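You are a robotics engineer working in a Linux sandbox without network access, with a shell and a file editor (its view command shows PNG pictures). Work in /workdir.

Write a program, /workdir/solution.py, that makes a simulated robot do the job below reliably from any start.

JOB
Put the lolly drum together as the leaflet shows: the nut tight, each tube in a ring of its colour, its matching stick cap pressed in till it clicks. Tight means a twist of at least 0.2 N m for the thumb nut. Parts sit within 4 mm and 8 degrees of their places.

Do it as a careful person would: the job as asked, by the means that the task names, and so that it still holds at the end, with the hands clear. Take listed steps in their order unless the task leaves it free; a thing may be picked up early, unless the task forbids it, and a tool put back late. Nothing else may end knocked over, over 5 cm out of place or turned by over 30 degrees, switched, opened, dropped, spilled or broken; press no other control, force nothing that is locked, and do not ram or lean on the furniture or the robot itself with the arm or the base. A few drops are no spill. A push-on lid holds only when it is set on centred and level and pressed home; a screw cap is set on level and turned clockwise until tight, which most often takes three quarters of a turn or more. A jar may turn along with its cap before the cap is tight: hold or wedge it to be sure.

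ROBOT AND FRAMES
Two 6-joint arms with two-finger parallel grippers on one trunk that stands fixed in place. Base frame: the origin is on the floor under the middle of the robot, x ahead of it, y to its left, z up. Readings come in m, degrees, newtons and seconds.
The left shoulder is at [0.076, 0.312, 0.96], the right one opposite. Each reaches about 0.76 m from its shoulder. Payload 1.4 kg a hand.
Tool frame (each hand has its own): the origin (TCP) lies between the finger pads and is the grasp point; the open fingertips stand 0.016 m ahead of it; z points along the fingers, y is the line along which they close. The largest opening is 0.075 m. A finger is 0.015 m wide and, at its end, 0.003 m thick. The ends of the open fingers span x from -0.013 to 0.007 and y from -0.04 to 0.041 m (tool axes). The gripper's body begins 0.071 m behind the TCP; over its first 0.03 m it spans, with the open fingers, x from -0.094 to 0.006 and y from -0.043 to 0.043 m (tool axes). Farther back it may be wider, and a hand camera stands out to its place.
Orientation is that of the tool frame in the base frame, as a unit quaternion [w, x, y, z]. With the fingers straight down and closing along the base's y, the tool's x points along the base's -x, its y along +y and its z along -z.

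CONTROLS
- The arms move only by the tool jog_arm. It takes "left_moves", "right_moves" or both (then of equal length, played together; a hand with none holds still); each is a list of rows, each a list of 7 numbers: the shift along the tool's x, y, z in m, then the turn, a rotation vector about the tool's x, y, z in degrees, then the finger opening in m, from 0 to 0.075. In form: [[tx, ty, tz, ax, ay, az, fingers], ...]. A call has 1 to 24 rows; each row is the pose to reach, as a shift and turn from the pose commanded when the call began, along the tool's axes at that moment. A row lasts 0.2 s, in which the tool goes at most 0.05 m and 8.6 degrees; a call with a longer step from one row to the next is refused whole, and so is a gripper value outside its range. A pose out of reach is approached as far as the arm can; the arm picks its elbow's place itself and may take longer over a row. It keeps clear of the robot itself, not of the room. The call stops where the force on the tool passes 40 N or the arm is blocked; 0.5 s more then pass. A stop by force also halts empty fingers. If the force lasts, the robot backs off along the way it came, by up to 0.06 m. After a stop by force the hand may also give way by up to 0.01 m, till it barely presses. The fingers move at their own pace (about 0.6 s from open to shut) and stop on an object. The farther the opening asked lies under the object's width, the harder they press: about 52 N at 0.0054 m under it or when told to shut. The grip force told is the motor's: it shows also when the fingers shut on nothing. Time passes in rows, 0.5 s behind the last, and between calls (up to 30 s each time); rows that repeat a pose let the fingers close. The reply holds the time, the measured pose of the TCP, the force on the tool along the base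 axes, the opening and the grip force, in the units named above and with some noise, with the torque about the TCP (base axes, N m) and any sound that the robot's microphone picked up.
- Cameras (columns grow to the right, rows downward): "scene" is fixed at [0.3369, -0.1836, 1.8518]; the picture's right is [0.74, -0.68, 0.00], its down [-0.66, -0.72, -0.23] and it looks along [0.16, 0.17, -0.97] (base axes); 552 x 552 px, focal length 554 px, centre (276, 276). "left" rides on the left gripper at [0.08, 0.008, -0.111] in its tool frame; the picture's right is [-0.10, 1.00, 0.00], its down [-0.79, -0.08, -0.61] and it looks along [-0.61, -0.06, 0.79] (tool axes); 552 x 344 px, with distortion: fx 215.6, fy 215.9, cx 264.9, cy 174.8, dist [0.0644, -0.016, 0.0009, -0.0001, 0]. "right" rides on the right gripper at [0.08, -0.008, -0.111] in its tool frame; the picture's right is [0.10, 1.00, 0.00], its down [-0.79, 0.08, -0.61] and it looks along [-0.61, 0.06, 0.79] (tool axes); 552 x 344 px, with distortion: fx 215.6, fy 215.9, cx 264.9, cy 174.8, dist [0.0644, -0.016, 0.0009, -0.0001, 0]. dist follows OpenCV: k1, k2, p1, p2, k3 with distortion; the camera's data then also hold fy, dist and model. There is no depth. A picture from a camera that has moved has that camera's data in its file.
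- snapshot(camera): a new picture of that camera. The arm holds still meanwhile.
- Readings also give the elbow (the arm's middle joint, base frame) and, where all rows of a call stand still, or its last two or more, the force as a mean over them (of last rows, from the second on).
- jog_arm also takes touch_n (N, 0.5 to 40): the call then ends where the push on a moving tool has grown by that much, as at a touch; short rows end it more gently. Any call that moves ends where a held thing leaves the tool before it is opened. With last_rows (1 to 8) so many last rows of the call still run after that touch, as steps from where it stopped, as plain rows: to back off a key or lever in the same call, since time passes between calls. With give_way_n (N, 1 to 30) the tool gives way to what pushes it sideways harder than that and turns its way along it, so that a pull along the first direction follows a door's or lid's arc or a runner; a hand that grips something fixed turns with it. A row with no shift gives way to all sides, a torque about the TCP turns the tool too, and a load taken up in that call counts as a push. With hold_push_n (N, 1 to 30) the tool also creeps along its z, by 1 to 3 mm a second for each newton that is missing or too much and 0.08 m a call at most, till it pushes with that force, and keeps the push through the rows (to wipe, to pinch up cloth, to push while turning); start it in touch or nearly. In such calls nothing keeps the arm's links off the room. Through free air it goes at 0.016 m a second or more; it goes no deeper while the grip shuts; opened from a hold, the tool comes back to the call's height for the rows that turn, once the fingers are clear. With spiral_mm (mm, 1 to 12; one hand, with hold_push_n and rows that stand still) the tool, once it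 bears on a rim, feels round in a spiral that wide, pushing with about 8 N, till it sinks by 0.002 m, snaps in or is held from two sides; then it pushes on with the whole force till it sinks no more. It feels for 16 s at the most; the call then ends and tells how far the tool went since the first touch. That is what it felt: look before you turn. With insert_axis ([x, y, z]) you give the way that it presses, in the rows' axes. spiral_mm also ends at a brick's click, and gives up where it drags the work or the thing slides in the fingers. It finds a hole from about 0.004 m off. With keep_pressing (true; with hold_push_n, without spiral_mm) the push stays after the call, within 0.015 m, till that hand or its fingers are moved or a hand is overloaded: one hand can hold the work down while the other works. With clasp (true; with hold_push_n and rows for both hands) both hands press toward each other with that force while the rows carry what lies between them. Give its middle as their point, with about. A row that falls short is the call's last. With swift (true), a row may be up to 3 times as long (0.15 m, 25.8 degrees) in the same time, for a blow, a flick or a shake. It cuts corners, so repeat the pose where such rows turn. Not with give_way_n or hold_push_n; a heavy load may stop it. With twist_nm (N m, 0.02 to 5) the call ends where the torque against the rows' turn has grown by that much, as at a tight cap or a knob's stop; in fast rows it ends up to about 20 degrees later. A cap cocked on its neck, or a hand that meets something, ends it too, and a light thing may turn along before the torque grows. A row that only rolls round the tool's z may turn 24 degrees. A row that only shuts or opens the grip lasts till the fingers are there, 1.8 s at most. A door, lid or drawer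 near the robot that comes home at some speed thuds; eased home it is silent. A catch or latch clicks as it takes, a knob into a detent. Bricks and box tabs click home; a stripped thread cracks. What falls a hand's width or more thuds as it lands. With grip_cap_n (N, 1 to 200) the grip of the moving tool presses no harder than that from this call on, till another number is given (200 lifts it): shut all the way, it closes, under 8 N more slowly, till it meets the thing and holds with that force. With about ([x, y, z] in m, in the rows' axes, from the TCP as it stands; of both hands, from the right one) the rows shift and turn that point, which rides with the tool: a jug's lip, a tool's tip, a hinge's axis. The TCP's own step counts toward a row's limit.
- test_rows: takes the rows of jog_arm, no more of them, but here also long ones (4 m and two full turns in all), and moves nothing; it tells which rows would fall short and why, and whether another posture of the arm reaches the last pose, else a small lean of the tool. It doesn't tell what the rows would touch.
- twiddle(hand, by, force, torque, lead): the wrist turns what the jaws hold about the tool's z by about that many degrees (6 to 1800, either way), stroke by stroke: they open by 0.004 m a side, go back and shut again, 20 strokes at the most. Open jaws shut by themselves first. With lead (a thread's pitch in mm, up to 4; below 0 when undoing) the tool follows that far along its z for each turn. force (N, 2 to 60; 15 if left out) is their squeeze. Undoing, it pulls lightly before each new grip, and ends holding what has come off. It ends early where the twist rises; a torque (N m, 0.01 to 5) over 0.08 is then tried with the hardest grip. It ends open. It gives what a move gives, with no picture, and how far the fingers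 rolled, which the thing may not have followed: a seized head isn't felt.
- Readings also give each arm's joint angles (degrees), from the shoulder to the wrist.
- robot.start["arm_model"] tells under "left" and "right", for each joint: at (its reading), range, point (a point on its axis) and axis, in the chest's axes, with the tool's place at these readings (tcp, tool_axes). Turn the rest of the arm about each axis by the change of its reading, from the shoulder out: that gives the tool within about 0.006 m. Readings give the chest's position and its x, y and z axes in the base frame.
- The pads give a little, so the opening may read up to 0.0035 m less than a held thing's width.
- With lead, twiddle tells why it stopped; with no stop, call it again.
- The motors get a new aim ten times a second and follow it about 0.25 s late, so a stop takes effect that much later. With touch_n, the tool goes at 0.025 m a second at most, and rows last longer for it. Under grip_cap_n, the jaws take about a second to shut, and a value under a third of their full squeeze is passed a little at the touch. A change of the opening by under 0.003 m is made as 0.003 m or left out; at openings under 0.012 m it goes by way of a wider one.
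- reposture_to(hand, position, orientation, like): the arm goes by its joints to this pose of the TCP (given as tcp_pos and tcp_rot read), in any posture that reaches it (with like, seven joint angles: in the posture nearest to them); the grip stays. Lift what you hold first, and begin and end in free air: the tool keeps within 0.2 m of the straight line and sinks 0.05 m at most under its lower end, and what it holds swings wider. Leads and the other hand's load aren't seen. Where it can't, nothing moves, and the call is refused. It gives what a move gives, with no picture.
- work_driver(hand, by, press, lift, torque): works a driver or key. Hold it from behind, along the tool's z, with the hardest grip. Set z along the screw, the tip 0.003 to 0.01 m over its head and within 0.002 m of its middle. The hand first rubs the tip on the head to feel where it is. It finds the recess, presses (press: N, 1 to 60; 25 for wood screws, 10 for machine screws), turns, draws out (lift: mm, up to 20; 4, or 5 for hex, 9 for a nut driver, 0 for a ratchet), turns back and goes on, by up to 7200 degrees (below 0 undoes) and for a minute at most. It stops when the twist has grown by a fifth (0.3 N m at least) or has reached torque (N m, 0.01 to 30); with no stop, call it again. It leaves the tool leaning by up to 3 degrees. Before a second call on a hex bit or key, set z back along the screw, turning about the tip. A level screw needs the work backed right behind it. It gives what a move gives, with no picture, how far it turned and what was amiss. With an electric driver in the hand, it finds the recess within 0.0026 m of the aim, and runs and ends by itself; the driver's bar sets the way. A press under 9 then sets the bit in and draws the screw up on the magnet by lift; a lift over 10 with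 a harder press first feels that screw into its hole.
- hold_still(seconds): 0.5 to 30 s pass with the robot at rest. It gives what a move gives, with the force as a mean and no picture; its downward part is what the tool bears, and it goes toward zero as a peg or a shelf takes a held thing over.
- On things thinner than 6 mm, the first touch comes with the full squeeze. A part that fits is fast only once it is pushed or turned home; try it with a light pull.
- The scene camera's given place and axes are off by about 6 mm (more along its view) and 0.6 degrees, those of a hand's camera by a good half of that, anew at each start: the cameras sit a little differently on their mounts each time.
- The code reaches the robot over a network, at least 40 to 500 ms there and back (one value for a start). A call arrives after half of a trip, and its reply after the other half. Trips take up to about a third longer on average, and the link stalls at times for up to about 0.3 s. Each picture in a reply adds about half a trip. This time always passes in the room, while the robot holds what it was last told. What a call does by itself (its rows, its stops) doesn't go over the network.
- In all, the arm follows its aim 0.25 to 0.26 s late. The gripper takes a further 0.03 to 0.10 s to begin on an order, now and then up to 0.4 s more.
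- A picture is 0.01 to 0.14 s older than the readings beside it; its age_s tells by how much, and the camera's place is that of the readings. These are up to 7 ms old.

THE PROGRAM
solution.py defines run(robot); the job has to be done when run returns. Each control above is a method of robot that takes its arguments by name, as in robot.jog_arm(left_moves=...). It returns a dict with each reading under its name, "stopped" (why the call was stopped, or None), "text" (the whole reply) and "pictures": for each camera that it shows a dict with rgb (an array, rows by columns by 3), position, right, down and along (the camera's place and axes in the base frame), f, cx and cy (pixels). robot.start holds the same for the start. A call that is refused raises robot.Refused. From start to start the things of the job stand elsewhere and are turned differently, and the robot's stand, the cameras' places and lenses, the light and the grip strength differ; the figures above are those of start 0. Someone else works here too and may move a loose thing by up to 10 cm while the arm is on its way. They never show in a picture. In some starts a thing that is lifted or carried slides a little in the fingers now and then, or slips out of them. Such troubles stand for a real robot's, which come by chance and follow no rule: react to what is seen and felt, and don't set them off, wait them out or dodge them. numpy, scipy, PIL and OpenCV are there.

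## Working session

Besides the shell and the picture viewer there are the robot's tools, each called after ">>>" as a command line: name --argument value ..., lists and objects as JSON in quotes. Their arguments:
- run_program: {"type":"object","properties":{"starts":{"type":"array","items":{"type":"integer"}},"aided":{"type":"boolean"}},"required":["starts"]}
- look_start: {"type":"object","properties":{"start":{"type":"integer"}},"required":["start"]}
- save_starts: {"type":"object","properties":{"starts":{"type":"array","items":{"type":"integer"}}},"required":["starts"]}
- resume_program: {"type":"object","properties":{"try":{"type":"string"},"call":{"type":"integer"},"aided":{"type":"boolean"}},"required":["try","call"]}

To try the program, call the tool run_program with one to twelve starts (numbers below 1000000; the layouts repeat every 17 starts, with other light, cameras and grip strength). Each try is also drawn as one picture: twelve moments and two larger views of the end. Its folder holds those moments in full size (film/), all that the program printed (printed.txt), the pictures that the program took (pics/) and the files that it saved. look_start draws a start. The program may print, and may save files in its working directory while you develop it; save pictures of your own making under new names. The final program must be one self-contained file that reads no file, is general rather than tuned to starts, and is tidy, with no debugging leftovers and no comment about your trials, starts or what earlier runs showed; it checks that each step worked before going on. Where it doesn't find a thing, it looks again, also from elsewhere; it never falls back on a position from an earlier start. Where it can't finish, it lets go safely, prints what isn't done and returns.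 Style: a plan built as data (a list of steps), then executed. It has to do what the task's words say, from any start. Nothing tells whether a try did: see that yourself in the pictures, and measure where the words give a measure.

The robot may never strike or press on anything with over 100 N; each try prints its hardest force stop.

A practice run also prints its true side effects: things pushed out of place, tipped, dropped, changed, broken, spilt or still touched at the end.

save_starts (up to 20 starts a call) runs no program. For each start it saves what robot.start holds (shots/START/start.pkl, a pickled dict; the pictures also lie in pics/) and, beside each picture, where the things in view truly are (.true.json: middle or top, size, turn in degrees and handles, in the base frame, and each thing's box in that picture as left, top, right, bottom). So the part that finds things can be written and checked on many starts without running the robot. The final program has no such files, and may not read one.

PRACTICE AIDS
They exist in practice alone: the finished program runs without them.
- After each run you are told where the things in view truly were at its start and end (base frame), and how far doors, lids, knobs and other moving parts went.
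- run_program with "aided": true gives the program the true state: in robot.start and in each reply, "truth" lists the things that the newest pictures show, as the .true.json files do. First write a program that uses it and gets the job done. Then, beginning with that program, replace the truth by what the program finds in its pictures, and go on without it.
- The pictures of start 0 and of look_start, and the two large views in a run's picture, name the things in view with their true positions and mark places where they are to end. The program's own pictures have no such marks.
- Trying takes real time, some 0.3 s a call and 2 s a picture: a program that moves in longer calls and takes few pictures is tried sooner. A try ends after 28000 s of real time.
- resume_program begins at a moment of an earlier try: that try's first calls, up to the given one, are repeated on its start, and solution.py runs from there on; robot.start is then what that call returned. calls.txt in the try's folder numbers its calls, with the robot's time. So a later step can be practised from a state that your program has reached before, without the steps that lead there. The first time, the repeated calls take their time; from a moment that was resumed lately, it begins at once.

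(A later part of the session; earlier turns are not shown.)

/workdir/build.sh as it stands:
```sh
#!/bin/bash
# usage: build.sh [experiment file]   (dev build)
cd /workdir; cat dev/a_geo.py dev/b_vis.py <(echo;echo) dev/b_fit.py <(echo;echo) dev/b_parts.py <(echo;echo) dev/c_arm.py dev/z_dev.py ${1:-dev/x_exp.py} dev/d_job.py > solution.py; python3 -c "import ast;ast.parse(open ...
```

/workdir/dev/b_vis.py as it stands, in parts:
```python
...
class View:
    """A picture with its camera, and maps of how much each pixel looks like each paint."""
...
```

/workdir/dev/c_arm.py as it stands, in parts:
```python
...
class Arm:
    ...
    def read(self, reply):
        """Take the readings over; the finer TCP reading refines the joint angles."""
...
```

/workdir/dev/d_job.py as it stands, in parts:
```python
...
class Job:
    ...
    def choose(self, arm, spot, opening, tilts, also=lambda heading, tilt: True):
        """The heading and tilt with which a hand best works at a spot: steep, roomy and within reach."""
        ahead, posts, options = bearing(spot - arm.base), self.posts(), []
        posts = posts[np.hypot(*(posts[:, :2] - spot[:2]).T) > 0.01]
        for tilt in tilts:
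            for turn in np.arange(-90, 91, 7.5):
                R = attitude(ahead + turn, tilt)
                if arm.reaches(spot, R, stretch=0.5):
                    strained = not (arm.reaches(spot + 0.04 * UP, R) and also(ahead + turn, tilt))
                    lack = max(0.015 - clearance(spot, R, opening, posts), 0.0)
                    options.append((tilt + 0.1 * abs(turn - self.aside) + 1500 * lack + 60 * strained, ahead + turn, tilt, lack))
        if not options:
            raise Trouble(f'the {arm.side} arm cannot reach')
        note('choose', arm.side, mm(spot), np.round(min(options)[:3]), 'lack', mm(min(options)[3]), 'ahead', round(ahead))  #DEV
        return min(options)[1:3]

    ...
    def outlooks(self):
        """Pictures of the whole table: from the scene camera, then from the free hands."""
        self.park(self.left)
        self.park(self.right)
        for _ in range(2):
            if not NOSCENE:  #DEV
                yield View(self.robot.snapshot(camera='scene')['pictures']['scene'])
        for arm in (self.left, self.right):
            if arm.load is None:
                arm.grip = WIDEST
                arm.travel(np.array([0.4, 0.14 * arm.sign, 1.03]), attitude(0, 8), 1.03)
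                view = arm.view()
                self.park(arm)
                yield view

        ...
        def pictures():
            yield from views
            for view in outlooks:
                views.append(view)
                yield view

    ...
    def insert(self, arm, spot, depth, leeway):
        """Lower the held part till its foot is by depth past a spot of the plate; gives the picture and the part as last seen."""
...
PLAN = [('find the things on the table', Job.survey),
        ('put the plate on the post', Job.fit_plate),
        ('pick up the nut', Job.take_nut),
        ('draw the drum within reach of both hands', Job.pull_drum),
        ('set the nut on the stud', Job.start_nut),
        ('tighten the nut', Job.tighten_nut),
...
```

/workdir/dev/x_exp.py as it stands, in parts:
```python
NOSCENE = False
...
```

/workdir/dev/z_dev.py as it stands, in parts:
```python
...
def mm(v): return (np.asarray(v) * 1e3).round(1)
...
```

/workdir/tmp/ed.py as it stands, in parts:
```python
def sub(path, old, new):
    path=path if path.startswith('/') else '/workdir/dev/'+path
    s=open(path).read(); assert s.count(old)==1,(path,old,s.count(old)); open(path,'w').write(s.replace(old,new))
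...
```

```bash
cd /workdir && cat dev/c_arm.py dev/z_dev.py dev/x_exp.py dev/e14.py
```

```text
# ---------------------------------------------------------------- arms

SHOULDER, UPPER_ARM, FOREARM, FOREARM_BEND = 0.02, 0.264, 0.2522, 0.2402
WRIST, HAND, CRANK = 0.074, 0.1662, 0.044
STIFFNESS = np.array([80.0, 80.0, 80.0, 20.0, 10.0, 10.0])
STICTION = np.radians([0.2, 0.85, 0.4, 0.35, 0.3, 0.2])
JERKINESS = np.radians([0.08, 0.12, 0.25, 0.18, 0.15, 0.12])
WRIST_RANGE = np.radians([87.0, 87.0, 117.0])
WIDEST = 0.075
TCP, TIP = np.zeros(3), np.array([0.003, 0.0, 0.0157])

# The rim of a finger as its camera sees it, round the tip (tool x, outward from the opening, tool z).
FINGER = np.array([(-22.5, 1, -4.3), (-18.8, 1, 1.7), (-14.8, 1, 7.7), (-10.5, 1, 11.2), (-7.6, 1, 14.3), (-4.6, 1, 15.9),
                   (-0.3, 1, 16.1), (4.7, 1, 15.7), (7.7, 1.7, 9.2), (7.7, 2.5, 5.0), (7.7, 3.1, 1.6), (7.7, 3.9, -2.8),
                   (7.7, 5, -8.0), (7.7, 6, -13.9), (7.7, 8.7, -21.0), (7.7, 11.8, -29.0)]) / 1000
FINGER_ROOT = np.array([(8, 27, -72), (8, 1, -72), (-90, 1, -72)]) / 1000

# Balls (tool x, y, z and radius) that enclose the camera, the gripper's body and the roots of the fingers.
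HAND_BALLS = np.array([(80, 0, -111, 20), (45, 0, -130, 20), (-20, 0, -100, 28), (-5, 45, -70, 16), (-5, -45, -70, 16),
                       (-75, 30, -80, 20), (-75, -30, -80, 20), (-44, 0, -170, 40)]) / 1000
FINGER_BALLS = np.array([(0, 2, 8, 8), (0, 5, -20, 9), (-28, 3, -20, 9), (-5, 10, -45, 13), (-50, 5, -45, 11)]) / 1000


def tip_depth(tilt):
    """How far the fingertips reach below the TCP."""
    return -(attitude(0, tilt) @ TIP)[2]


def clearance(p, R, opening, posts):
    """How far the hand in a pose keeps from upright cylinders (x, y, radius, top)."""
    fingers = FINGER_BALLS + (0, opening / 2, 0, 0)
    balls = np.vstack([HAND_BALLS, fingers, fingers * (1, -1, 1, 1)])
    middles = p + balls[:, :3] @ R.T
    across = np.linalg.norm(middles[:, None, :2] - posts[:, :2], axis=2) - posts[:, 2]
    above = middles[:, 2:] - posts[:, 3]
    gap = np.hypot(np.maximum(across, 0), np.maximum(above, 0)) + np.minimum(np.maximum(across, above), 0)
    return float(np.min(gap - balls[:, 3:]))


class Arm:
    """One arm, steered in joint space so that its stiction and sag can be made up for."""

    def __init__(self, robot, side):
        self.robot, self.side = robot, side
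        self.sign = 1 if side == 'left' else -1
        axis = robot.start['arm_model'][side]['point']
        self.base = np.array(robot.start['chest position']) + (axis[0][0], axis[0][1], axis[1][2])
        self.heard = ''
        self.read(robot.start)
        self.aim = self.q.copy()
        self.grip = min(self.opening, WIDEST)
        self.lag = np.stack([np.zeros(6), STICTION], 1)
        self.lag_doubt = np.tile(np.diag(np.radians([0.2, 0.12]) ** 2), (6, 1, 1))
        self.droop = np.eye(3)
        self.mount = None
        self.load, self.source, self.weight = None, None, 0.0

    # Kinematics.

    def forward(self, q):
        swing, shoulder, elbow, pitch, yaw, roll = q
        out = level(np.degrees(swing))
        fore, lean = shoulder + elbow - FOREARM_BEND, np.pi - shoulder - elbow - pitch
        link, x0 = np.sin(lean) * out - np.cos(lean) * UP, -np.cos(lean) * out - np.sin(lean) * UP
        z = np.cos(yaw) * link + np.sin(yaw) * cross(UP, out)
        x = np.cos(roll) * x0 + np.sin(roll) * cross(z, x0)
        p = (self.base + out * (SHOULDER + UPPER_ARM * np.sin(shoulder) + FOREARM * np.sin(fore))
             + UP * (UPPER_ARM * np.cos(shoulder) + FOREARM * np.cos(fore)) + WRIST * link + HAND * z + CRANK * x)
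        return p, np.column_stack([x, cross(z, x), z])

    def inverse(self, p, R):
        """Joint angles for a pose, and the distance from shoulder to wrist."""
        x, z = R[:, 0], R[:, 2]
        w = p - CRANK * x - HAND * z - self.base
        swing = np.arctan2(w[1], w[0])
        out = level(np.degrees(swing))
        lean = np.arctan2(z @ out, -z[2])
        a, b = w @ out - WRIST * np.sin(lean) - SHOULDER, w[2] + WRIST * np.cos(lean)
        bend = np.arccos(np.clip((a * a + b * b - UPPER_ARM ** 2 - FOREARM ** 2) / (2 * UPPER_ARM * FOREARM), -1, 0.875))
        shoulder = np.arctan2(a, b) - np.arctan2(FOREARM * np.sin(bend), UPPER_ARM + FOREARM * np.cos(bend))
        elbow = bend + FOREARM_BEND
        x0 = -np.cos(lean) * out - np.sin(lean) * UP
        return np.array([swing, shoulder, elbow, np.pi - lean - shoulder - elbow, np.arcsin(z @ cross(UP, out)),
                         np.arctan2(x @ cross(z, x0), x @ x0)]), np.hypot(a, b)

    def jacobian(self, q, point=TCP):
        p, R = self.forward(q)
        moved = [self.forward(q + e) for e in 1e-5 * np.eye(6)]
        return np.array([[*(a + B @ point - p - R @ point), *rotvec(B @ R.T)] for a, B in moved]).T / 1e-5

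    def lean(self, p):
        """The turn from the tool's orientation as read to its true one, with the tool at p."""
        swing = rot_z(bearing(p - self.base))
        return swing @ self.droop @ swing.T

    def reaches(self, p, R, stretch=0.492):
        q, length = self.inverse(p, self.lean(p).T @ R)
        return 0.2 < length < stretch and np.all(np.abs(q[3:]) < WRIST_RANGE - np.radians([3, 7, 7]))

    # Readings.

    def read(self, reply):
        """Take the readings over; the finer TCP reading refines the joint angles."""
        side, sign = self.side, self.sign
        j = np.radians(reply[side + '_joint angles'])
        q = np.array([-sign * j[0], j[1], j[3], j[4], sign * (j[5] - np.pi / 2), -sign * j[6]])
        self.q = q + np.linalg.pinv(self.jacobian(q)[:3]) @ (reply[side + '_tcp_pos'] - self.forward(q)[0])
        self.p, self.R_read = self.forward(self.q)
        self.opening = reply[side + '_opening']
        self.force, self.torque = np.array(reply[side + '_contact_force']), np.array(reply[side + '_wrist_torque'])
        self.heard += str(reply.get('heard') or '')
        self.reply = reply

    @property
    def R(self):
        return self.lean(self.p) @ self.R_read

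    def at(self, point):
        return self.p + self.R @ point

    def local(self, point):
        return (point - self.p) @ self.R

    def placed(self, held):
        """A body given in tool axes, in base axes."""
        return Body(held.pieces, self.at(held.p), self.R @ held.R)

    def hold(self, body):
        """Take note that a body rides with the tool."""
        self.load = Body(body.pieces, self.local(body.p), self.R.T @ body.R)

    def slant(self):
        """The tool's tilt at which its load stands upright."""
        return np.degrees(np.arctan2(-self.load.R[0, 2], -self.load.R[2, 2]))

    # The hand's camera.

    def finger_rims(self, points=FINGER):
        return [self.p + ((points + (0, self.opening / 2, 0)) * (1, side, 1)) @ self.R.T for side in (-1, 1)]

    def view(self):
        """A picture from the hand, placed by the corrected pose, with the fingers masked."""
        view = View(self.robot.snapshot(camera=self.side)['pictures'][self.side])
        lean = self.lean(self.p)
        view.p, view.R = self.p + lean @ (view.p - self.p), lean @ view.R
        if self.mount is None:
            self.mount = self.find_mount(view)
        view.p = view.p + self.R @ self.mount
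        for rim in self.finger_rims(np.vstack([FINGER, FINGER_ROOT])):
            cv2.fillPoly(view.hidden, [np.rint(view.project(rim)).astype(np.int32)], 1.0)
        view.hidden[int(view.project(self.at((0, 0, -0.068))[None])[0, 1]):] = 1.0
        view.hidden = cv2.dilate(view.hidden, np.ones((7, 7), np.uint8))
        return view

    def find_mount(self, view):
        """How far the camera sits off its given place (tool axes), from where the open fingers show."""
        rims, normals = self.finger_rims(), []
        for rim in rims:
            pixels = view.project(rim)
            along = np.gradient(pixels, axis=0)
            normal = along[:, ::-1] * (1, -1) / np.linalg.norm(along, axis=1, keepdims=True)
            normals.append(normal * np.sign(np.sum(normal * (pixels - pixels.mean(0)))))
        rims, normals, best = np.vstack(rims), np.vstack(normals), np.zeros(3)
        for step, gap in ((0.0016, 2.0), (0.0004, 1.2), (0.0001, 1.0)):
            line = np.arange(-7, 8) * step
            shifts = best + np.stack(np.meshgrid(line, line, line), -1).reshape(-1, 3)
            pixels = view.project(rims - (shifts @ self.R.T)[:, None])
            inside, outside = (view.sample(view.maps['bright'], pixels + s * gap * normals) for s in (-1, 1))
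            score = np.mean((outside - inside) / (0.1 + outside[len(shifts) // 2] + inside[len(shifts) // 2]), 1)
            best = shifts[score.argmax()]
        if score.max() < 0.1:
            raise Trouble(f'the {self.side} camera does not show its fingers')
        return best

    def level_by(self, view, body, *more):
        """Learn how the tool leans from a body that stands level; the view and the bodies turn along."""
        turn, swing = between(body.R[:, 2], UP), rot_z(bearing(self.p - self.base))
        self.droop = swing.T @ turn @ swing @ self.droop
        for thing in (view, body, *more):
            thing.p, thing.R = self.p + turn @ (thing.p - self.p), turn @ thing.R

    # Motion.

    def split(self, start, end):
        """Joint aims from start to end, each within a row's length of the one before."""
        (a, A), (b, B) = self.forward(start), self.forward(end)
        if np.linalg.norm(b - a) < 0.047 and np.linalg.norm(rotvec(A.T @ B)) < 0.145:
            return [end]
        return self.split(start, (start + end) / 2) + self.split((start + end) / 2, end)

    def send(self, aims, grips=None, **options):
        """Play joint aims as rows; False if the robot stopped early or fell short."""
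        grips = [self.grip] * len(aims) if grips is None else grips
        rows, last = [], self.aim
        for aim, grip in zip(aims, grips):
            aim = np.concatenate([aim[:3], np.clip(aim[3:], -WRIST_RANGE, WRIST_RANGE)])
            rows += [(step, grip) for step in self.split(last, aim)]
            last = aim
        for first in range(0, len(rows), 24):
            p, R = self.forward(self.aim)
            poses = [(*self.forward(aim), grip) for aim, grip in rows[first:first + 24]]
            moves = [[float(v) for v in (*((a - p) @ R), *np.degrees(rotvec(R.T @ B)), grip)] for a, B, grip in poses]
            reply = self.robot.jog_arm(**{self.side + '_moves': moves}, **options)
            self.read(reply)
            self.aim, self.grip = rows[first:first + 24][-1]
            halted = reply['stopped'] or 'out of reach' in reply['text']
            if halted:
                self.aim = self.q.copy()
                self.lag_doubt[:, 0, 0] += np.radians(0.3) ** 2
                note('halted', self.side, mm(self.p), np.degrees(self.q))  #DEV
            elif np.linalg.norm(self.forward(self.aim)[0] - self.p) > 0.045 and self.force[2] < 6: note('FAR', mm(self.forward(self.aim)[0] - self.p))  #DEV
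            if self.load is not None and self.opening < 0.005:
                raise Trouble(f'a part has slipped out of the {self.side} hand')
            if halted:
                return False
        return True

    def follow(self, path, free=True, pull=None, **options):
        """Go through joint angles: moving joints lead by their sag and stiction, the others by their sag alone."""
        aims, last, way = [], self.q, np.zeros(6)
        for q in path:
            moving = np.abs(q - last) > np.radians(0.025)
            way, last = np.where(moving, np.sign(q - last), way), np.where(moving, q, last)
            aims.append(q + self.lag[:, 0] + way * self.lag[:, 1])
            if pull is not None:
                aims[-1] += min(len(aims) / min(len(path), 3), 1) * pull @ self.jacobian(q)[:3] / STIFFNESS
        done = self.send(aims + aims[-1:], **options)
        if done and free:
            for j in np.flatnonzero(way):
                h, doubt = np.array([1.0, way[j]]), self.lag_doubt[j] + np.diag(np.radians([0.04, 0.01]) ** 2)
                gain = doubt @ h / (h @ doubt @ h + JERKINESS[j] ** 2)
                self.lag[j] += gain * np.clip(self.aim[j] - self.q[j] - h @ self.lag[j], -0.06, 0.06)
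                self.lag[j, 1] = np.clip(self.lag[j, 1], 0.3 * STICTION[j], 2.5 * STICTION[j])
                self.lag_doubt[j] = doubt - np.outer(gain, h @ doubt)
        return done

    def line(self, poses, pace):
        """Joint angles along straight lines through poses, easing in and out."""
        poses = [(self.p, self.R_read)] + [(p, self.lean(p).T @ R) for p, R in poses]
        legs = [(a, A, b - a, rotvec(A.T @ B)) for (a, A), (b, B) in zip(poses, poses[1:])]
        ends = np.cumsum([0] + [max(np.linalg.norm(d), np.linalg.norm(w) * 0.3, 1e-6) for _, _, d, w in legs])
        count = int(min(1.6 * ends[-1] / pace, ends[-1] / pace + 2)) + 1
        steps, path = np.cumsum([min(k + 1, count - k, 3) for k in range(count)]), []
        for s in ends[-1] * steps / steps[-1]:
            k = min(np.searchsorted(ends, s) - 1, len(legs) - 1)
            (a, A, d, w), part = legs[k], (s - ends[k]) / (ends[k + 1] - ends[k])
            path.append(self.inverse(a + part * d, A @ rot(part * w))[0])
        return path

    def move(self, p, R=None, via=(), pace=0.03, **options):
        return self.follow(self.line([*via, (p, self.R if R is None else R)], pace), **options)

    def travel(self, p, R, height):
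        """Up to a height, across, and down to a pose."""
        over = [np.array([*spot[:2], max(spot[2], height)]) for spot in (self.p, p)]
        if not self.move(p, R, via=[(over[0], self.R), (over[1], R)]):
            raise Trouble(f'the {self.side} arm met something on its way')

    def settle(self, goal, point=TCP, across=0.001, height=0.002, tries=8):
        """Bring a point that rides with the tool to the goal, with the shoulder and wrist joints alone."""
        for _ in range(tries):
            miss = goal - self.at(point)
            if flat(miss) < across and abs(miss[2]) < height:
                return True
            J, step = self.jacobian(self.q, point)[:3], np.zeros(6)
            step[[3, 4]] = np.linalg.solve(J[:2, [3, 4]], miss[:2])
            if abs(miss[2] - J[2] @ step) > 0.7 * height:
                step[[1, 3, 4]] = np.linalg.solve(J[:, [1, 3, 4]], miss)
            step[np.linalg.norm(J * step, axis=0) < 0.4 * across] = 0.0
            if np.abs(step).max() > np.radians(1.5):
                self.move(self.p + miss, pace=0.01)
            else:
                self.follow([self.q + step])
        return False

    def reach(self, goal, R, point=TCP, via=(), pace=0.03, **tolerances):
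        self.move(goal - R @ point, R, via, pace)
        return self.settle(goal, point, **tolerances)

    def sinking(self, point):
        """The way that a point goes for each metre that the shoulder alone lets it down."""
        way = self.jacobian(self.q, point)[:3, 1]
        return way / -way[2]

    def lower(self, depth, point):
        """Let a point down with the shoulder alone, which moves smoothly; gives how far it sank."""
        start, turn = self.at(point)[2], -depth / self.jacobian(self.q, point)[2, 1]
        self.follow([self.q + turn * part * np.eye(6)[1] for part in np.linspace(0, 1, int(depth / 0.003) + 2)[1:]], free=False)
        note('lowered', mm(depth), mm(start - self.at(point)[2]), self.force)  #DEV
        return start - self.at(point)[2]

    def relax(self):
        """Stop pushing: aim where the joints stand."""
        self.send([(self.aim + self.q + self.lag[:, 0]) / 2, self.q + self.lag[:, 0]])

    def carry(self, weight):
        """Allow for the weight (N) that the tool bears from now on."""
        sag, self.weight = self.jacobian(self.q)[2] * (weight - self.weight) / STIFFNESS, weight
        self.lag[:, 0] += sag
        self.lag_doubt[:, 0, 0] += (sag / 2) ** 2

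    def bear(self, force, rows=4, point=TCP):
        """Push with a force (base axes) from where the tool stands."""
        give = self.jacobian(self.q, point)[:3].T @ force / STIFFNESS
        aim = self.q + self.lag[:, 0] + give + np.clip(give, -self.lag[:, 1], self.lag[:, 1])
        return self.send([self.aim + (aim - self.aim) * k / rows for k in range(1, rows + 1)] + [aim] * 2)

    def fingers(self, opening, rows=1, **options):
        return self.send([self.aim] * rows, [opening] * rows, **options)


import pickle as _pk
np.set_printoptions(precision=1, suppress=True, linewidth=220)
_N = [0, 0, 0]
_PICS = []
def mm(v): return (np.asarray(v) * 1e3).round(1)
def note(*a):
    with open('log.txt', 'a') as f: print('[%d %ds]' % (_N[0], _N[2]), *a, file=f)
class Spy:
    def __init__(s, robot): s.r = robot; s.start = robot.start; s.Refused = robot.Refused; s.truth = robot.start.get('truth')
    def __getattr__(s, name):
        def call(**kw):
            _N[0] += 1; r = getattr(s.r, name)(**kw)
            _N[2] = r.get('t', _N[2])
            if r.get('truth'): s.truth = r['truth']
            if r.get('stopped'): note('STOP', r['stopped'])
            extra = {k: v for k, v in r.items() if not k.startswith(('left', 'right', 'chest', 'pictures', 'text', 'truth', 'stopped')) and k != 't' and v and 'stops so far' not in k and 'joints allow' not in k}
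            extra.update({k: v for k, v in r.items() if k.startswith(('left ', 'right ')) and 'joints allow' not in k})
            if extra: note('EXTRA', extra)
            if name == 'snapshot': _PICS.append(r['pictures'][kw['camera']])
            return r
        return call
    def true(s, name):
        return [(t['centre'], t['yaw'], t['tilt']) for t in s.truth or [] if name in t['name']]
    def near(s, body):
        if not s.truth: return ''
        name = {'dark': 'nut'}.get(body.pieces[0][5], body.pieces[0][5] + (' lolly tube' if body.pieces[0][2] > .016 else ' stick'))
        L = s.true(name)
        if not L: return ''
        c, _, tilt = min(L, key=lambda t: flat(np.array(t[0]) - body.p)); P = s.true('plate')
        if not P: return ('T', mm(c).tolist(), tilt)
        d = np.array(c) - P[0][0]
        if name != 'nut': d = min((d - rot_z(P[0][1]) @ r for r, _ in RINGS), key=flat)
        return 'T %s tilt %s' % (mm(d), tilt)
_fit = fit
def fit(view, body, others=(), **kw):
    out = _fit(view, body, others, **kw)
    _N[1] += 1
    _pk.dump(dict(pic=_PICS[-1], p=view.p.copy(), R=view.R.copy(), hidden=view.hidden > 0.5, body=(body.pieces, body.p.copy(), body.R.copy()), out=(out.p.copy(), out.R.copy()),
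                  others=[(o.pieces, o.p.copy(), o.R.copy()) for o in others], kw=kw), open('fit_%03d_%03d.pkl' % (_N[1], _N[0]), 'wb'))
    note('fit', _N[1], body.pieces[0][5], len(body.pieces), 'seen', out.seen, 'sup %.2f' % out.support, 'moved', mm(out.p - body.p), 'turn', np.degrees(rotvec(out.R @ body.R.T)))
    return out

def save_state(job, tag):
    arms = (job.left, job.right); robot = job.robot
    job.robot = job.left.robot = job.right.robot = None
    keep = [a.reply for a in arms]
    for a in arms: a.reply = {k: v for k, v in a.reply.items() if k not in ('pictures', 'truth')}
    def pack(o):
        if isinstance(o, Body): return ('B', o.pieces, o.p, o.R)
        if isinstance(o, Arm): return ('A', o.side, pack(o.__dict__))
        if isinstance(o, dict): return {k: pack(v) for k, v in o.items()}
        if isinstance(o, list): return [pack(v) for v in o]
        return o
    _pk.dump((pack(job.__dict__), list(_N)), open('state_%s.pkl' % tag, 'wb'))
    job.robot = job.left.robot = job.right.robot = robot
    note('STATE', tag)
def load_state(robot, path):
    def un(o):
        if isinstance(o, tuple) and o and isinstance(o[0], str) and o[0] == 'B': return Body(*o[1:])
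        if isinstance(o, tuple) and o and isinstance(o[0], str) and o[0] == 'A':
            a = Arm.__new__(Arm); a.weight = 0.0; a.__dict__.update(un(o[2])); a.robot = robot; return a
        if isinstance(o, dict): return {k: un(v) for k, v in o.items()}
        if isinstance(o, list): return [un(v) for v in o]
        return o
    d, n = _pk.load(open(path, 'rb')); _N[:] = n
    job = Job.__new__(Job); job.__dict__.update(un(d)); job.robot = robot
    return job
def _where():
    import sys, traceback
    return '>'.join(f.name for f in traceback.extract_tb(sys.exc_info()[2])[1:])
NOSCENE = False
def trick(job, arm, name): pass
def dev_start(job): return job, 0
def run(robot):
    robot = Spy(robot)
    job = Job(robot)
    job.survey()
    seed = int(abs(job.left.p[1]) * 1e4)
    rng = np.random.default_rng(seed)
    job.things['plate'] = Body(PLATE, np.array([0.48, 0.02, TABLE + RIM]), rot_z(-90))
    for name, arm in (('caps', job.left), ('tubes', job.right)):
        for ring in (0, 1, 2):
            try:
                job.fetch(arm, name, ring)
                extra = [0.0, 0.02, 0.07][(ring + seed) % 3]
                if extra: arm.move(arm.p + extra * UP)
                arm.load = None
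                arm.fingers(arm.opening + 0.006)
                arm.move(arm.p + 0.03 * UP)
                job.park(arm)
                robot.snapshot(camera='scene')
                print(name, RINGS[ring][1], 'extra', extra, [(t['centre'], t['tilt']) for t in robot.truth if RINGS[ring][1] in t['name'] and name[:3] in t['name']])
            except Trouble as e: print(name, ring, e); job.free_hands()
```

```bash
cd /workdir && ./build.sh && cat tmp/lint.py tmp/sum.py tmp/lg.sh tmp/lib.py tmp/ed.py tmp/show2.py; for s in 0 1 2 3 4 5; do echo == $s; cat runs/023_start$s/printed.txt | cut -c1-220; ls runs/023_start$s/pics | tr '\n' ' '; done
```

```text
unused in save_state {'keep'}
unused in trick {'arm', 'job', 'name'}
unused in choose {'heading'}
unused in survey {'body'}
unused in take_nut {'h'}
never used load_state
import ast,builtins,sys,re
src=open(sys.argv[1] if len(sys.argv)>1 else '/workdir/solution.py').read();T=ast.parse(src)
def bound(n):
    s=set()
    for x in ast.walk(n):
        if isinstance(x,ast.Name) and not isinstance(x.ctx,ast.Load): s.add(x.id)
        elif isinstance(x,(ast.FunctionDef,ast.ClassDef)): s.add(x.name)
        elif isinstance(x,ast.arg): s.add(x.arg)
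        elif isinstance(x,ast.alias): s.add((x.asname or x.name).split('.')[0])
        elif isinstance(x,ast.ExceptHandler) and x.name: s.add(x.name)
    return s
G=set(dir(builtins));F=[]
for n in T.body:
    if isinstance(n,ast.FunctionDef): G.add(n.name);F.append(n)
    elif isinstance(n,ast.ClassDef): G.add(n.name);F+=[m for m in n.body if isinstance(m,ast.FunctionDef)]
    else: G|=bound(n)
for f in F:
    b=bound(f);loads={x.id for x in ast.walk(f) if isinstance(x,ast.Name) and isinstance(x.ctx,ast.Load)}
    if loads-b-G: print('undefined in',f.name,loads-b-G)
    u={x for x in b-loads if x not in('_','self',f.name)}
    if u: print('unused in',f.name,u)
attrs={x.attr for x in ast.walk(T) if isinstance(x,ast.Attribute) and isinstance(x.ctx,ast.Store)}|{f.name for f in F}
for x in ast.walk(T):
    if isinstance(x,ast.Attribute) and isinstance(x.value,ast.Name) and x.value.id in('self','arm','job','Job') and x.attr not in attrs and not x.attr.startswith('__'): print('no attr',x.attr,x.lineno)
for g in sorted((G-set(dir(builtins)))|{f.name for f in F}):
    if len(re.findall(r'\b'+g+r'\b',src))<2 and g!='run' and not g.startswith('__'): print('never used',g)
import sys,glob,re,numpy as np
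def vec(s): return np.array([float(x) for x in s.split()])
for d in sorted(glob.glob(f'/workdir/runs/{sys.argv[1]}_start*'),key=lambda d:int(d.split('start')[1])):
    try: L=open(d+'/log.txt').read().split('\n')
    except: continue
    step='';ev=[];snap=[];f=None;sits=[];tsits=[];hand=[];tw=[];n=0;weak=[];land=0;gap=None
    how=''
    for l in L:
        m=re.search(r'\] how (\w)',l)
        if m: how=m[1]
        if 'from side' in l: ev.append(l[1:l.find(' ')]+':'+re.sub(' +',' ',l.split('] ',1)[1]))
        c=l[1:l.find(' ')]
        m=re.search(r'===== (\d+) (\S+)',l)
        if m: step=m[1]
        if 'TROUBLE' in l: ev.append(f'{c}/s{step}:'+l.split('TROUBLE ')[1][:26]+'@'+l.split('@ ')[-1][-44:])
        if 'STOP' in l: ev.append(f'{c}/s{step}:STOP '+re.sub(r'stopped in row|; the comm.*|\(|\)| hand|the ','',l.split('STOP ')[1])[:34])
        m=re.search(r'pressed (\d+) (\d+)',l)
        if m: f=m[1]+'/'+m[2];n+=1
        if 'FAR' in l or 'halted' in l and 'left tool' in (ev or [''])[-1]: ev.append(re.sub(' +',' ',l.split('] ',1)[1])[:34])
        if 'cap sits' in l: snap.append(f);sits.append(vec(re.search(r'sits \[([^\]]*)',l)[1])[2])
        if 'tube sits' in l: tsits.append(vec(re.search(r'sits \[([^\]]*)',l)[1])[2])
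        if 'EXTRA' in l and 'snap' not in l: ev.append(f'{c}/s{step}:'+l.split('EXTRA ')[1][:40])
        m=re.search(r'in hand \[([^\]]*)\] (\S+)',l)
        if m and np.linalg.norm(vec(m[1]))>4.5 and (not hand or hand[-1][0]!=step): hand.append((step,c,m[1].split(),m[2]))
        m=re.search(r'stroke (\d+).*\[([^\]]*)\]$',l)
        if m: tw.append((int(m[1]),vec(m[2])[2]))
        m=re.search(r'nut gap \[([^\]]*)',l)
        if m: gap=vec(m[1])[2]
        land+='landed' in l
    print('##',d.split('start')[1],'snaps',sum('snap' in l for l in L),'F',','.join(snap),'cap',*sits,'| tube',*tsits,'| landings',land,'| strokes',tw[-1][0]+1 if tw else 0,'tw',*[int(t[1]) for t in tw[-4:]],'gap',gap)
    if ev: print('    ',' ; '.join(ev))
    if hand: print('     slid',*[f"s{h[0]}@{h[1]}({','.join(h[2])};{h[3]})" for h in hand])
#!/bin/bash
# tmp/lg.sh RUN from to [pattern to drop]
cut -c1-${W:-200} /workdir/runs/$1/log.txt | awk -F'[][ ]' -v a=$2 -v b=$3 '$2>=a && $2<=b' | grep -v "STATE\|EXTRA" | grep -v "${4:-zzzz}" | sed 's/  */ /g'
import sys,pickle,json,os,time;sys.path[:0]=['/workdir/dev','/workdir/tmp']
from dbg import draw,mont,calib
for f in ('a_geo','b_vis','b_fit','b_parts','c_arm'):
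    if os.path.exists(f'/workdir/dev/{f}.py'): exec(compile(open(f'/workdir/dev/{f}.py').read(),f,'exec'))
def shots():
    for s in sorted(map(int,os.listdir('/workdir/shots'))):
        yield s,pickle.load(open(f'/workdir/shots/{s}/start.pkl','rb')),json.load(open(f'/workdir/shots/{s}/pics/000_scene.true.json'))['things']
def sub(path, old, new):
    path=path if path.startswith('/') else '/workdir/dev/'+path
    s=open(path).read(); assert s.count(old)==1,(path,old,s.count(old)); open(path,'w').write(s.replace(old,new))
def between(path, a, b, new):
    """replace from the start of a up to (not including) b"""
    path=path if path.startswith('/') else '/workdir/dev/'+path
    s=open(path).read(); assert s.count(a)==1,(a,s.count(a)); i=s.index(a); j=s.index(b,i); open(path,'w').write(s[:i]+new+s[j:])
# python3 tmp/show2.py cols scale run:n1+n2 ...
exec(open('/workdir/tmp/show.py').read().split("if __name__")[0])
ims=[]
for g in sys.argv[3:]:
    run,ns=g.split(':');bs=[]
    for n in ns.split('+'):
        v,b,o,kw,d=load('/workdir/runs/'+run.replace('_','_start'),n);bs.append(fit(v,b,o,**kw))
    im=draw(v,bs,2,label=g)
    cs,_=cv2.findContours(cv2.resize(v.hidden.astype('u1'),None,fx=2,fy=2),cv2.RETR_LIST,cv2.CHAIN_APPROX_NONE);cv2.drawContours(im,cs,-1,(0,200,200),1)
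    ims.append(im[:520] if im.shape[0]<700 else im)
mont(ims,int(sys.argv[1]),'/workdir/tmp/a.png',float(sys.argv[2])/2)
== 0
caps red extra 0.02 [([0.449, 0.216, 0.771], 0), ([0.499, 0.277, 0.771], 0)]
caps green extra 0.07 [([0.505, 0.223, 0.771], 0), ([0.444, 0.27, 0.771], 0)]
caps orange extra 0.0 [([0.437, 0.325, 0.771], 0), ([0.493, 0.33, 0.771], 0)]
tubes red extra 0.02 [([0.501, -0.102, 0.774], 0), ([0.471, -0.235, 0.794], 30)]
tubes green extra 0.07 [([0.456, -0.109, 0.794], 30), ([0.518, -0.229, 0.775], 4)]
tubes orange extra 0.0 [([0.509, -0.166, 0.774], 0), ([0.445, -0.174, 0.774], 0)]
000_left.json 000_left.png 000_right.json 000_right.png 000_scene.json 000_scene.png 004_scene.json 004_scene.png 007_left.json 007_left.png 009_left.json 009_left.png 019_scene.json 019_scene.png 021_left.json 021_left.png 024_left.json 024_left.png 035_scene.json 035_scene.png 037_left.json 037_left.png 040_left.json 040_left.png 049_scene.json 049_scene.png 051_right.json 051_right.png 054_right.json 054_right.png 064_scene.json 064_scene.png 066_right.json 066_right.png 069_right.json 069_right.png 079_scene.json 079_scene.png 081_right.json 081_right.png 084_right.json 084_right.png 092_scene.json 092_scene.png == 1
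caps red extra 0.02 [([0.457, 0.214, 0.771], 0), ([0.499, 0.28, 0.771], 0)]
caps green extra 0.07 [([0.512, 0.227, 0.771], 0), ([0.444, 0.287, 0.788], 76)]
caps orange extra 0.0 [([0.432, 0.318, 0.771], 0), ([0.486, 0.332, 0.771], 0)]
tubes red extra 0.02 [([0.542, -0.152, 0.774], 0), ([0.438, -0.251, 0.774], 0)]
tubes green extra 0.07 [([0.482, -0.13, 0.774], 0), ([0.664, -0.27, 0.735], 87)]
tubes orange extra 0.0 [([0.52, -0.212, 0.774], 0), ([0.459, -0.2, 0.796], 15)]
000_left.json 000_left.png 000_right.json 000_right.png 000_scene.json 000_scene.png 004_scene.json 004_scene.png 007_left.json 007_left.png 009_left.json 009_left.png 019_scene.json 019_scene.png 021_left.json 021_left.png 024_left.json 024_left.png 034_scene.json 034_scene.png 036_left.json 036_left.png 039_left.json 039_left.png 048_scene.json 048_scene.png 050_right.json 050_right.png 053_right.json 053_right.png 063_scene.json 063_scene.png 065_right.json 065_right.png 068_right.json 068_right.png 078_scene.json 078_scene.png 080_right.json 080_right.png 083_right.json 083_right.png 091_scene.json 091_scene.png == 2
caps red extra 0.07 [([0.474, 0.005, 0.739], 110), ([0.495, 0.296, 0.771], 0)]
caps green extra 0.0 [([0.492, 0.242, 0.771], 0), ([0.44, 0.298, 0.771], 0)]
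caps orange extra 0.02 [([0.441, 0.352, 0.771], 0), ([0.498, 0.35, 0.771], 0)]
tubes red extra 0.07 [([0.548, -0.146, 0.774], 0), ([0.449, -0.249, 0.774], 0)]
tubes green extra 0.0 [([0.487, -0.126, 0.774], 0), ([0.509, -0.268, 0.774], 0)]
tubes orange extra 0.02 [([0.529, -0.207, 0.774], 0), ([0.468, -0.188, 0.774], 0)]
000_left.json 000_left.png 000_right.json 000_right.png 000_scene.json 000_scene.png 003_scene.json 003_scene.png 005_left.json 005_left.png 008_left.json 008_left.png 018_scene.json 018_scene.png 020_left.json 020_left.png 023_left.json 023_left.png 032_scene.json 032_scene.png 034_left.json 034_left.png 037_left.json 037_left.png 047_scene.json 047_scene.png 049_right.json 049_right.png 052_right.json 052_right.png 062_scene.json 062_scene.png 064_right.json 064_right.png 067_right.json 067_right.png 076_scene.json 076_scene.png 078_right.json 078_right.png 081_right.json 081_right.png 091_scene.json 091_scene.png == 3
caps red extra 0.07 [([0.433, 0.232, 0.771], 0), ([0.492, 0.283, 0.771], 0)]
caps green extra 0.0 [([0.489, 0.229, 0.771], 0), ([0.435, 0.287, 0.771], 0)]
caps orange extra 0.02 [([0.44, 0.34, 0.771], 0), ([0.495, 0.336, 0.771], 0)]
tubes red extra 0.07 [([0.623, -0.158, 0.774], 0), ([0.501, -0.233, 0.774], 0)]
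tubes green extra 0.0 [([0.569, -0.124, 0.774], 0), ([0.547, -0.279, 0.794], 24)]
tubes orange extra 0.02 [([0.589, -0.212, 0.774], 0), ([0.535, -0.178, 0.774], 0)]
000_left.json 000_left.png 000_right.json 000_right.png 000_scene.json 000_scene.png 004_scene.json 004_scene.png 007_left.json 007_left.png 009_left.json 009_left.png 021_scene.json 021_scene.png 023_left.json 023_left.png 026_left.json 026_left.png 035_scene.json 035_scene.png 037_left.json 037_left.png 040_left.json 040_left.png 051_scene.json 051_scene.png 053_right.json 053_right.png 056_right.json 056_right.png 066_scene.json 066_scene.png 068_right.json 068_right.png 071_right.json 071_right.png 082_scene.json 082_scene.png 084_right.json 084_right.png 087_right.json 087_right.png 097_scene.json 097_scene.png == 4
caps red extra 0.0 [([0.451, 0.213, 0.771], 0), ([0.506, 0.269, 0.771], 0)]
caps green extra 0.02 [([0.507, 0.215, 0.771], 0), ([0.45, 0.267, 0.771], 0)]
caps orange extra 0.07 [([0.448, 0.321, 0.771], 0), ([0.504, 0.323, 0.771], 0)]
tubes red extra 0.0 [([0.522, -0.158, 0.774], 0), ([0.444, -0.278, 0.774], 0)]
tubes green extra 0.02 [([0.458, -0.151, 0.774], 0), ([0.508, -0.285, 0.774], 0)]
tubes orange extra 0.07 [([0.515, -0.221, 0.774], 0), ([0.451, -0.214, 0.774], 0)]
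000_left.json 000_left.png 000_right.json 000_right.png 000_scene.json 000_scene.png 004_scene.json 004_scene.png 007_left.json 007_left.png 009_left.json 009_left.png 018_scene.json 018_scene.png 020_left.json 020_left.png 023_left.json 023_left.png 033_scene.json 033_scene.png 035_left.json 035_left.png 038_left.json 038_left.png 048_scene.json 048_scene.png 050_right.json 050_right.png 053_right.json 053_right.png 062_scene.json 062_scene.png 064_right.json 064_right.png 067_right.json 067_right.png 077_scene.json 077_scene.png 079_right.json 079_right.png 082_right.json 082_right.png 092_scene.json 092_scene.png == 5
caps red extra 0.0 [([0.434, 0.2, 0.771], 0), ([0.5, 0.24, 0.771], 0)]
caps green extra 0.02 [([0.488, 0.187, 0.771], 0), ([0.445, 0.253, 0.771], 0)]
caps orange extra 0.07 [([0.458, 0.306, 0.771], 0), ([0.513, 0.292, 0.771], 0)]
tubes red extra 0.0 [([0.512, -0.151, 0.774], 0), ([0.489, -0.292, 0.774], 0)]
tubes green extra 0.02 [([0.451, -0.17, 0.774], 0), ([0.55, -0.274, 0.774], 0)]
tubes orange extra 0.07 [([0.531, -0.213, 0.774], 0), ([0.471, -0.231, 0.774], 0)]
000_left.json 000_left.png 000_right.json 000_right.png 000_scene.json 000_scene.png 004_scene.json 004_scene.png 007_left.json 007_left.png 009_left.json 009_left.png 019_scene.json 019_scene.png 021_left.json 021_left.png 024_left.json 024_left.png 035_scene.json 035_scene.png 037_left.json 037_left.png 040_left.json 040_left.png 051_scene.json 051_scene.png 053_right.json 053_right.png 056_right.json 056_right.png 067_scene.json 067_scene.png 069_right.json 069_right.png 072_right.json 072_right.png 082_scene.json 082_scene.png 084_right.json 084_right.png 087_right.json 087_right.png 097_scene.json 097_scene.png 
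```

```bash
cd /workdir && cat > final.sh <<'EOF'
#!/bin/bash
# final build: strips the lines tagged #DEV
cd /workdir; cat dev/head.py dev/a_geo.py dev/b_vis.py <(echo;echo) dev/b_fit.py <(echo;echo) dev/b_parts.py <(echo;echo) dev/c_arm.py dev/d_job.py | grep -v '#DEV$' > ${1:-solution.py}
python3 -c "import ast;ast.parse(open('${1:-solution.py}').read())"; python3 tmp/lint.py ${1:-solution.py}
EOF
chmod +x final.sh
cat > dev/head.py <<'EOF'
"""Put the lolly drum together: plate on the post, nut tight, tubes in their rings, stick caps clicked in.

Things are found from above in the scene camera's picture, then measured closely by fitting their outlines in the hand
cameras' pictures. The arms' readings are only roughly true, so each part is lined up with its seat in one picture.
PLAN, at the end of the file, lists the steps.
"""
EOF
python3 - <<'EOF'
import sys; sys.path.insert(0,'/workdir/tmp')
from ed import *
sub('d_job.py',"""            if not NOSCENE:  #DEV
                yield View(self.robot.snapshot(camera='scene')['pictures']['scene'])
""","""            if NOSCENE: continue  #DEV
            yield View(self.robot.snapshot(camera='scene')['pictures']['scene'])
""")
sub('d_job.py',"ahead + turn, tilt, lack))","ahead + turn, tilt))")
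sub('d_job.py',"np.round(min(options)[:3]), 'lack', mm(min(options)[3]), 'ahead'","np.round(min(options)), 'ahead'")
sub('d_job.py',"return min(options)[1:3]","return min(options)[1:]")
sub('c_arm.py',"        self.reply = reply\n","        self.reply = reply  #DEV\n")
EOF
./final.sh tmp/final.py; wc tmp/final.py; awk 'length>130' tmp/final.py | wc -l; ./build.sh
python3 tmp/mont.py 2 1 runs/023_start0/pics/081_right.png runs/023_start0/pics/084_right.png runs/023_start3/pics/084_right.png runs/023_start3/pics/087_right.png
```

```text
unused in choose {'heading'}
unused in survey {'body'}
unused in take_nut {'h'}
unused in tighten_nut {'stroke'}
 1415  9035 72072 tmp/final.py
9
unused in save_state {'keep'}
unused in trick {'job', 'arm', 'name'}
unused in choose {'heading'}
unused in survey {'body'}
unused in take_nut {'h'}
never used load_state
```

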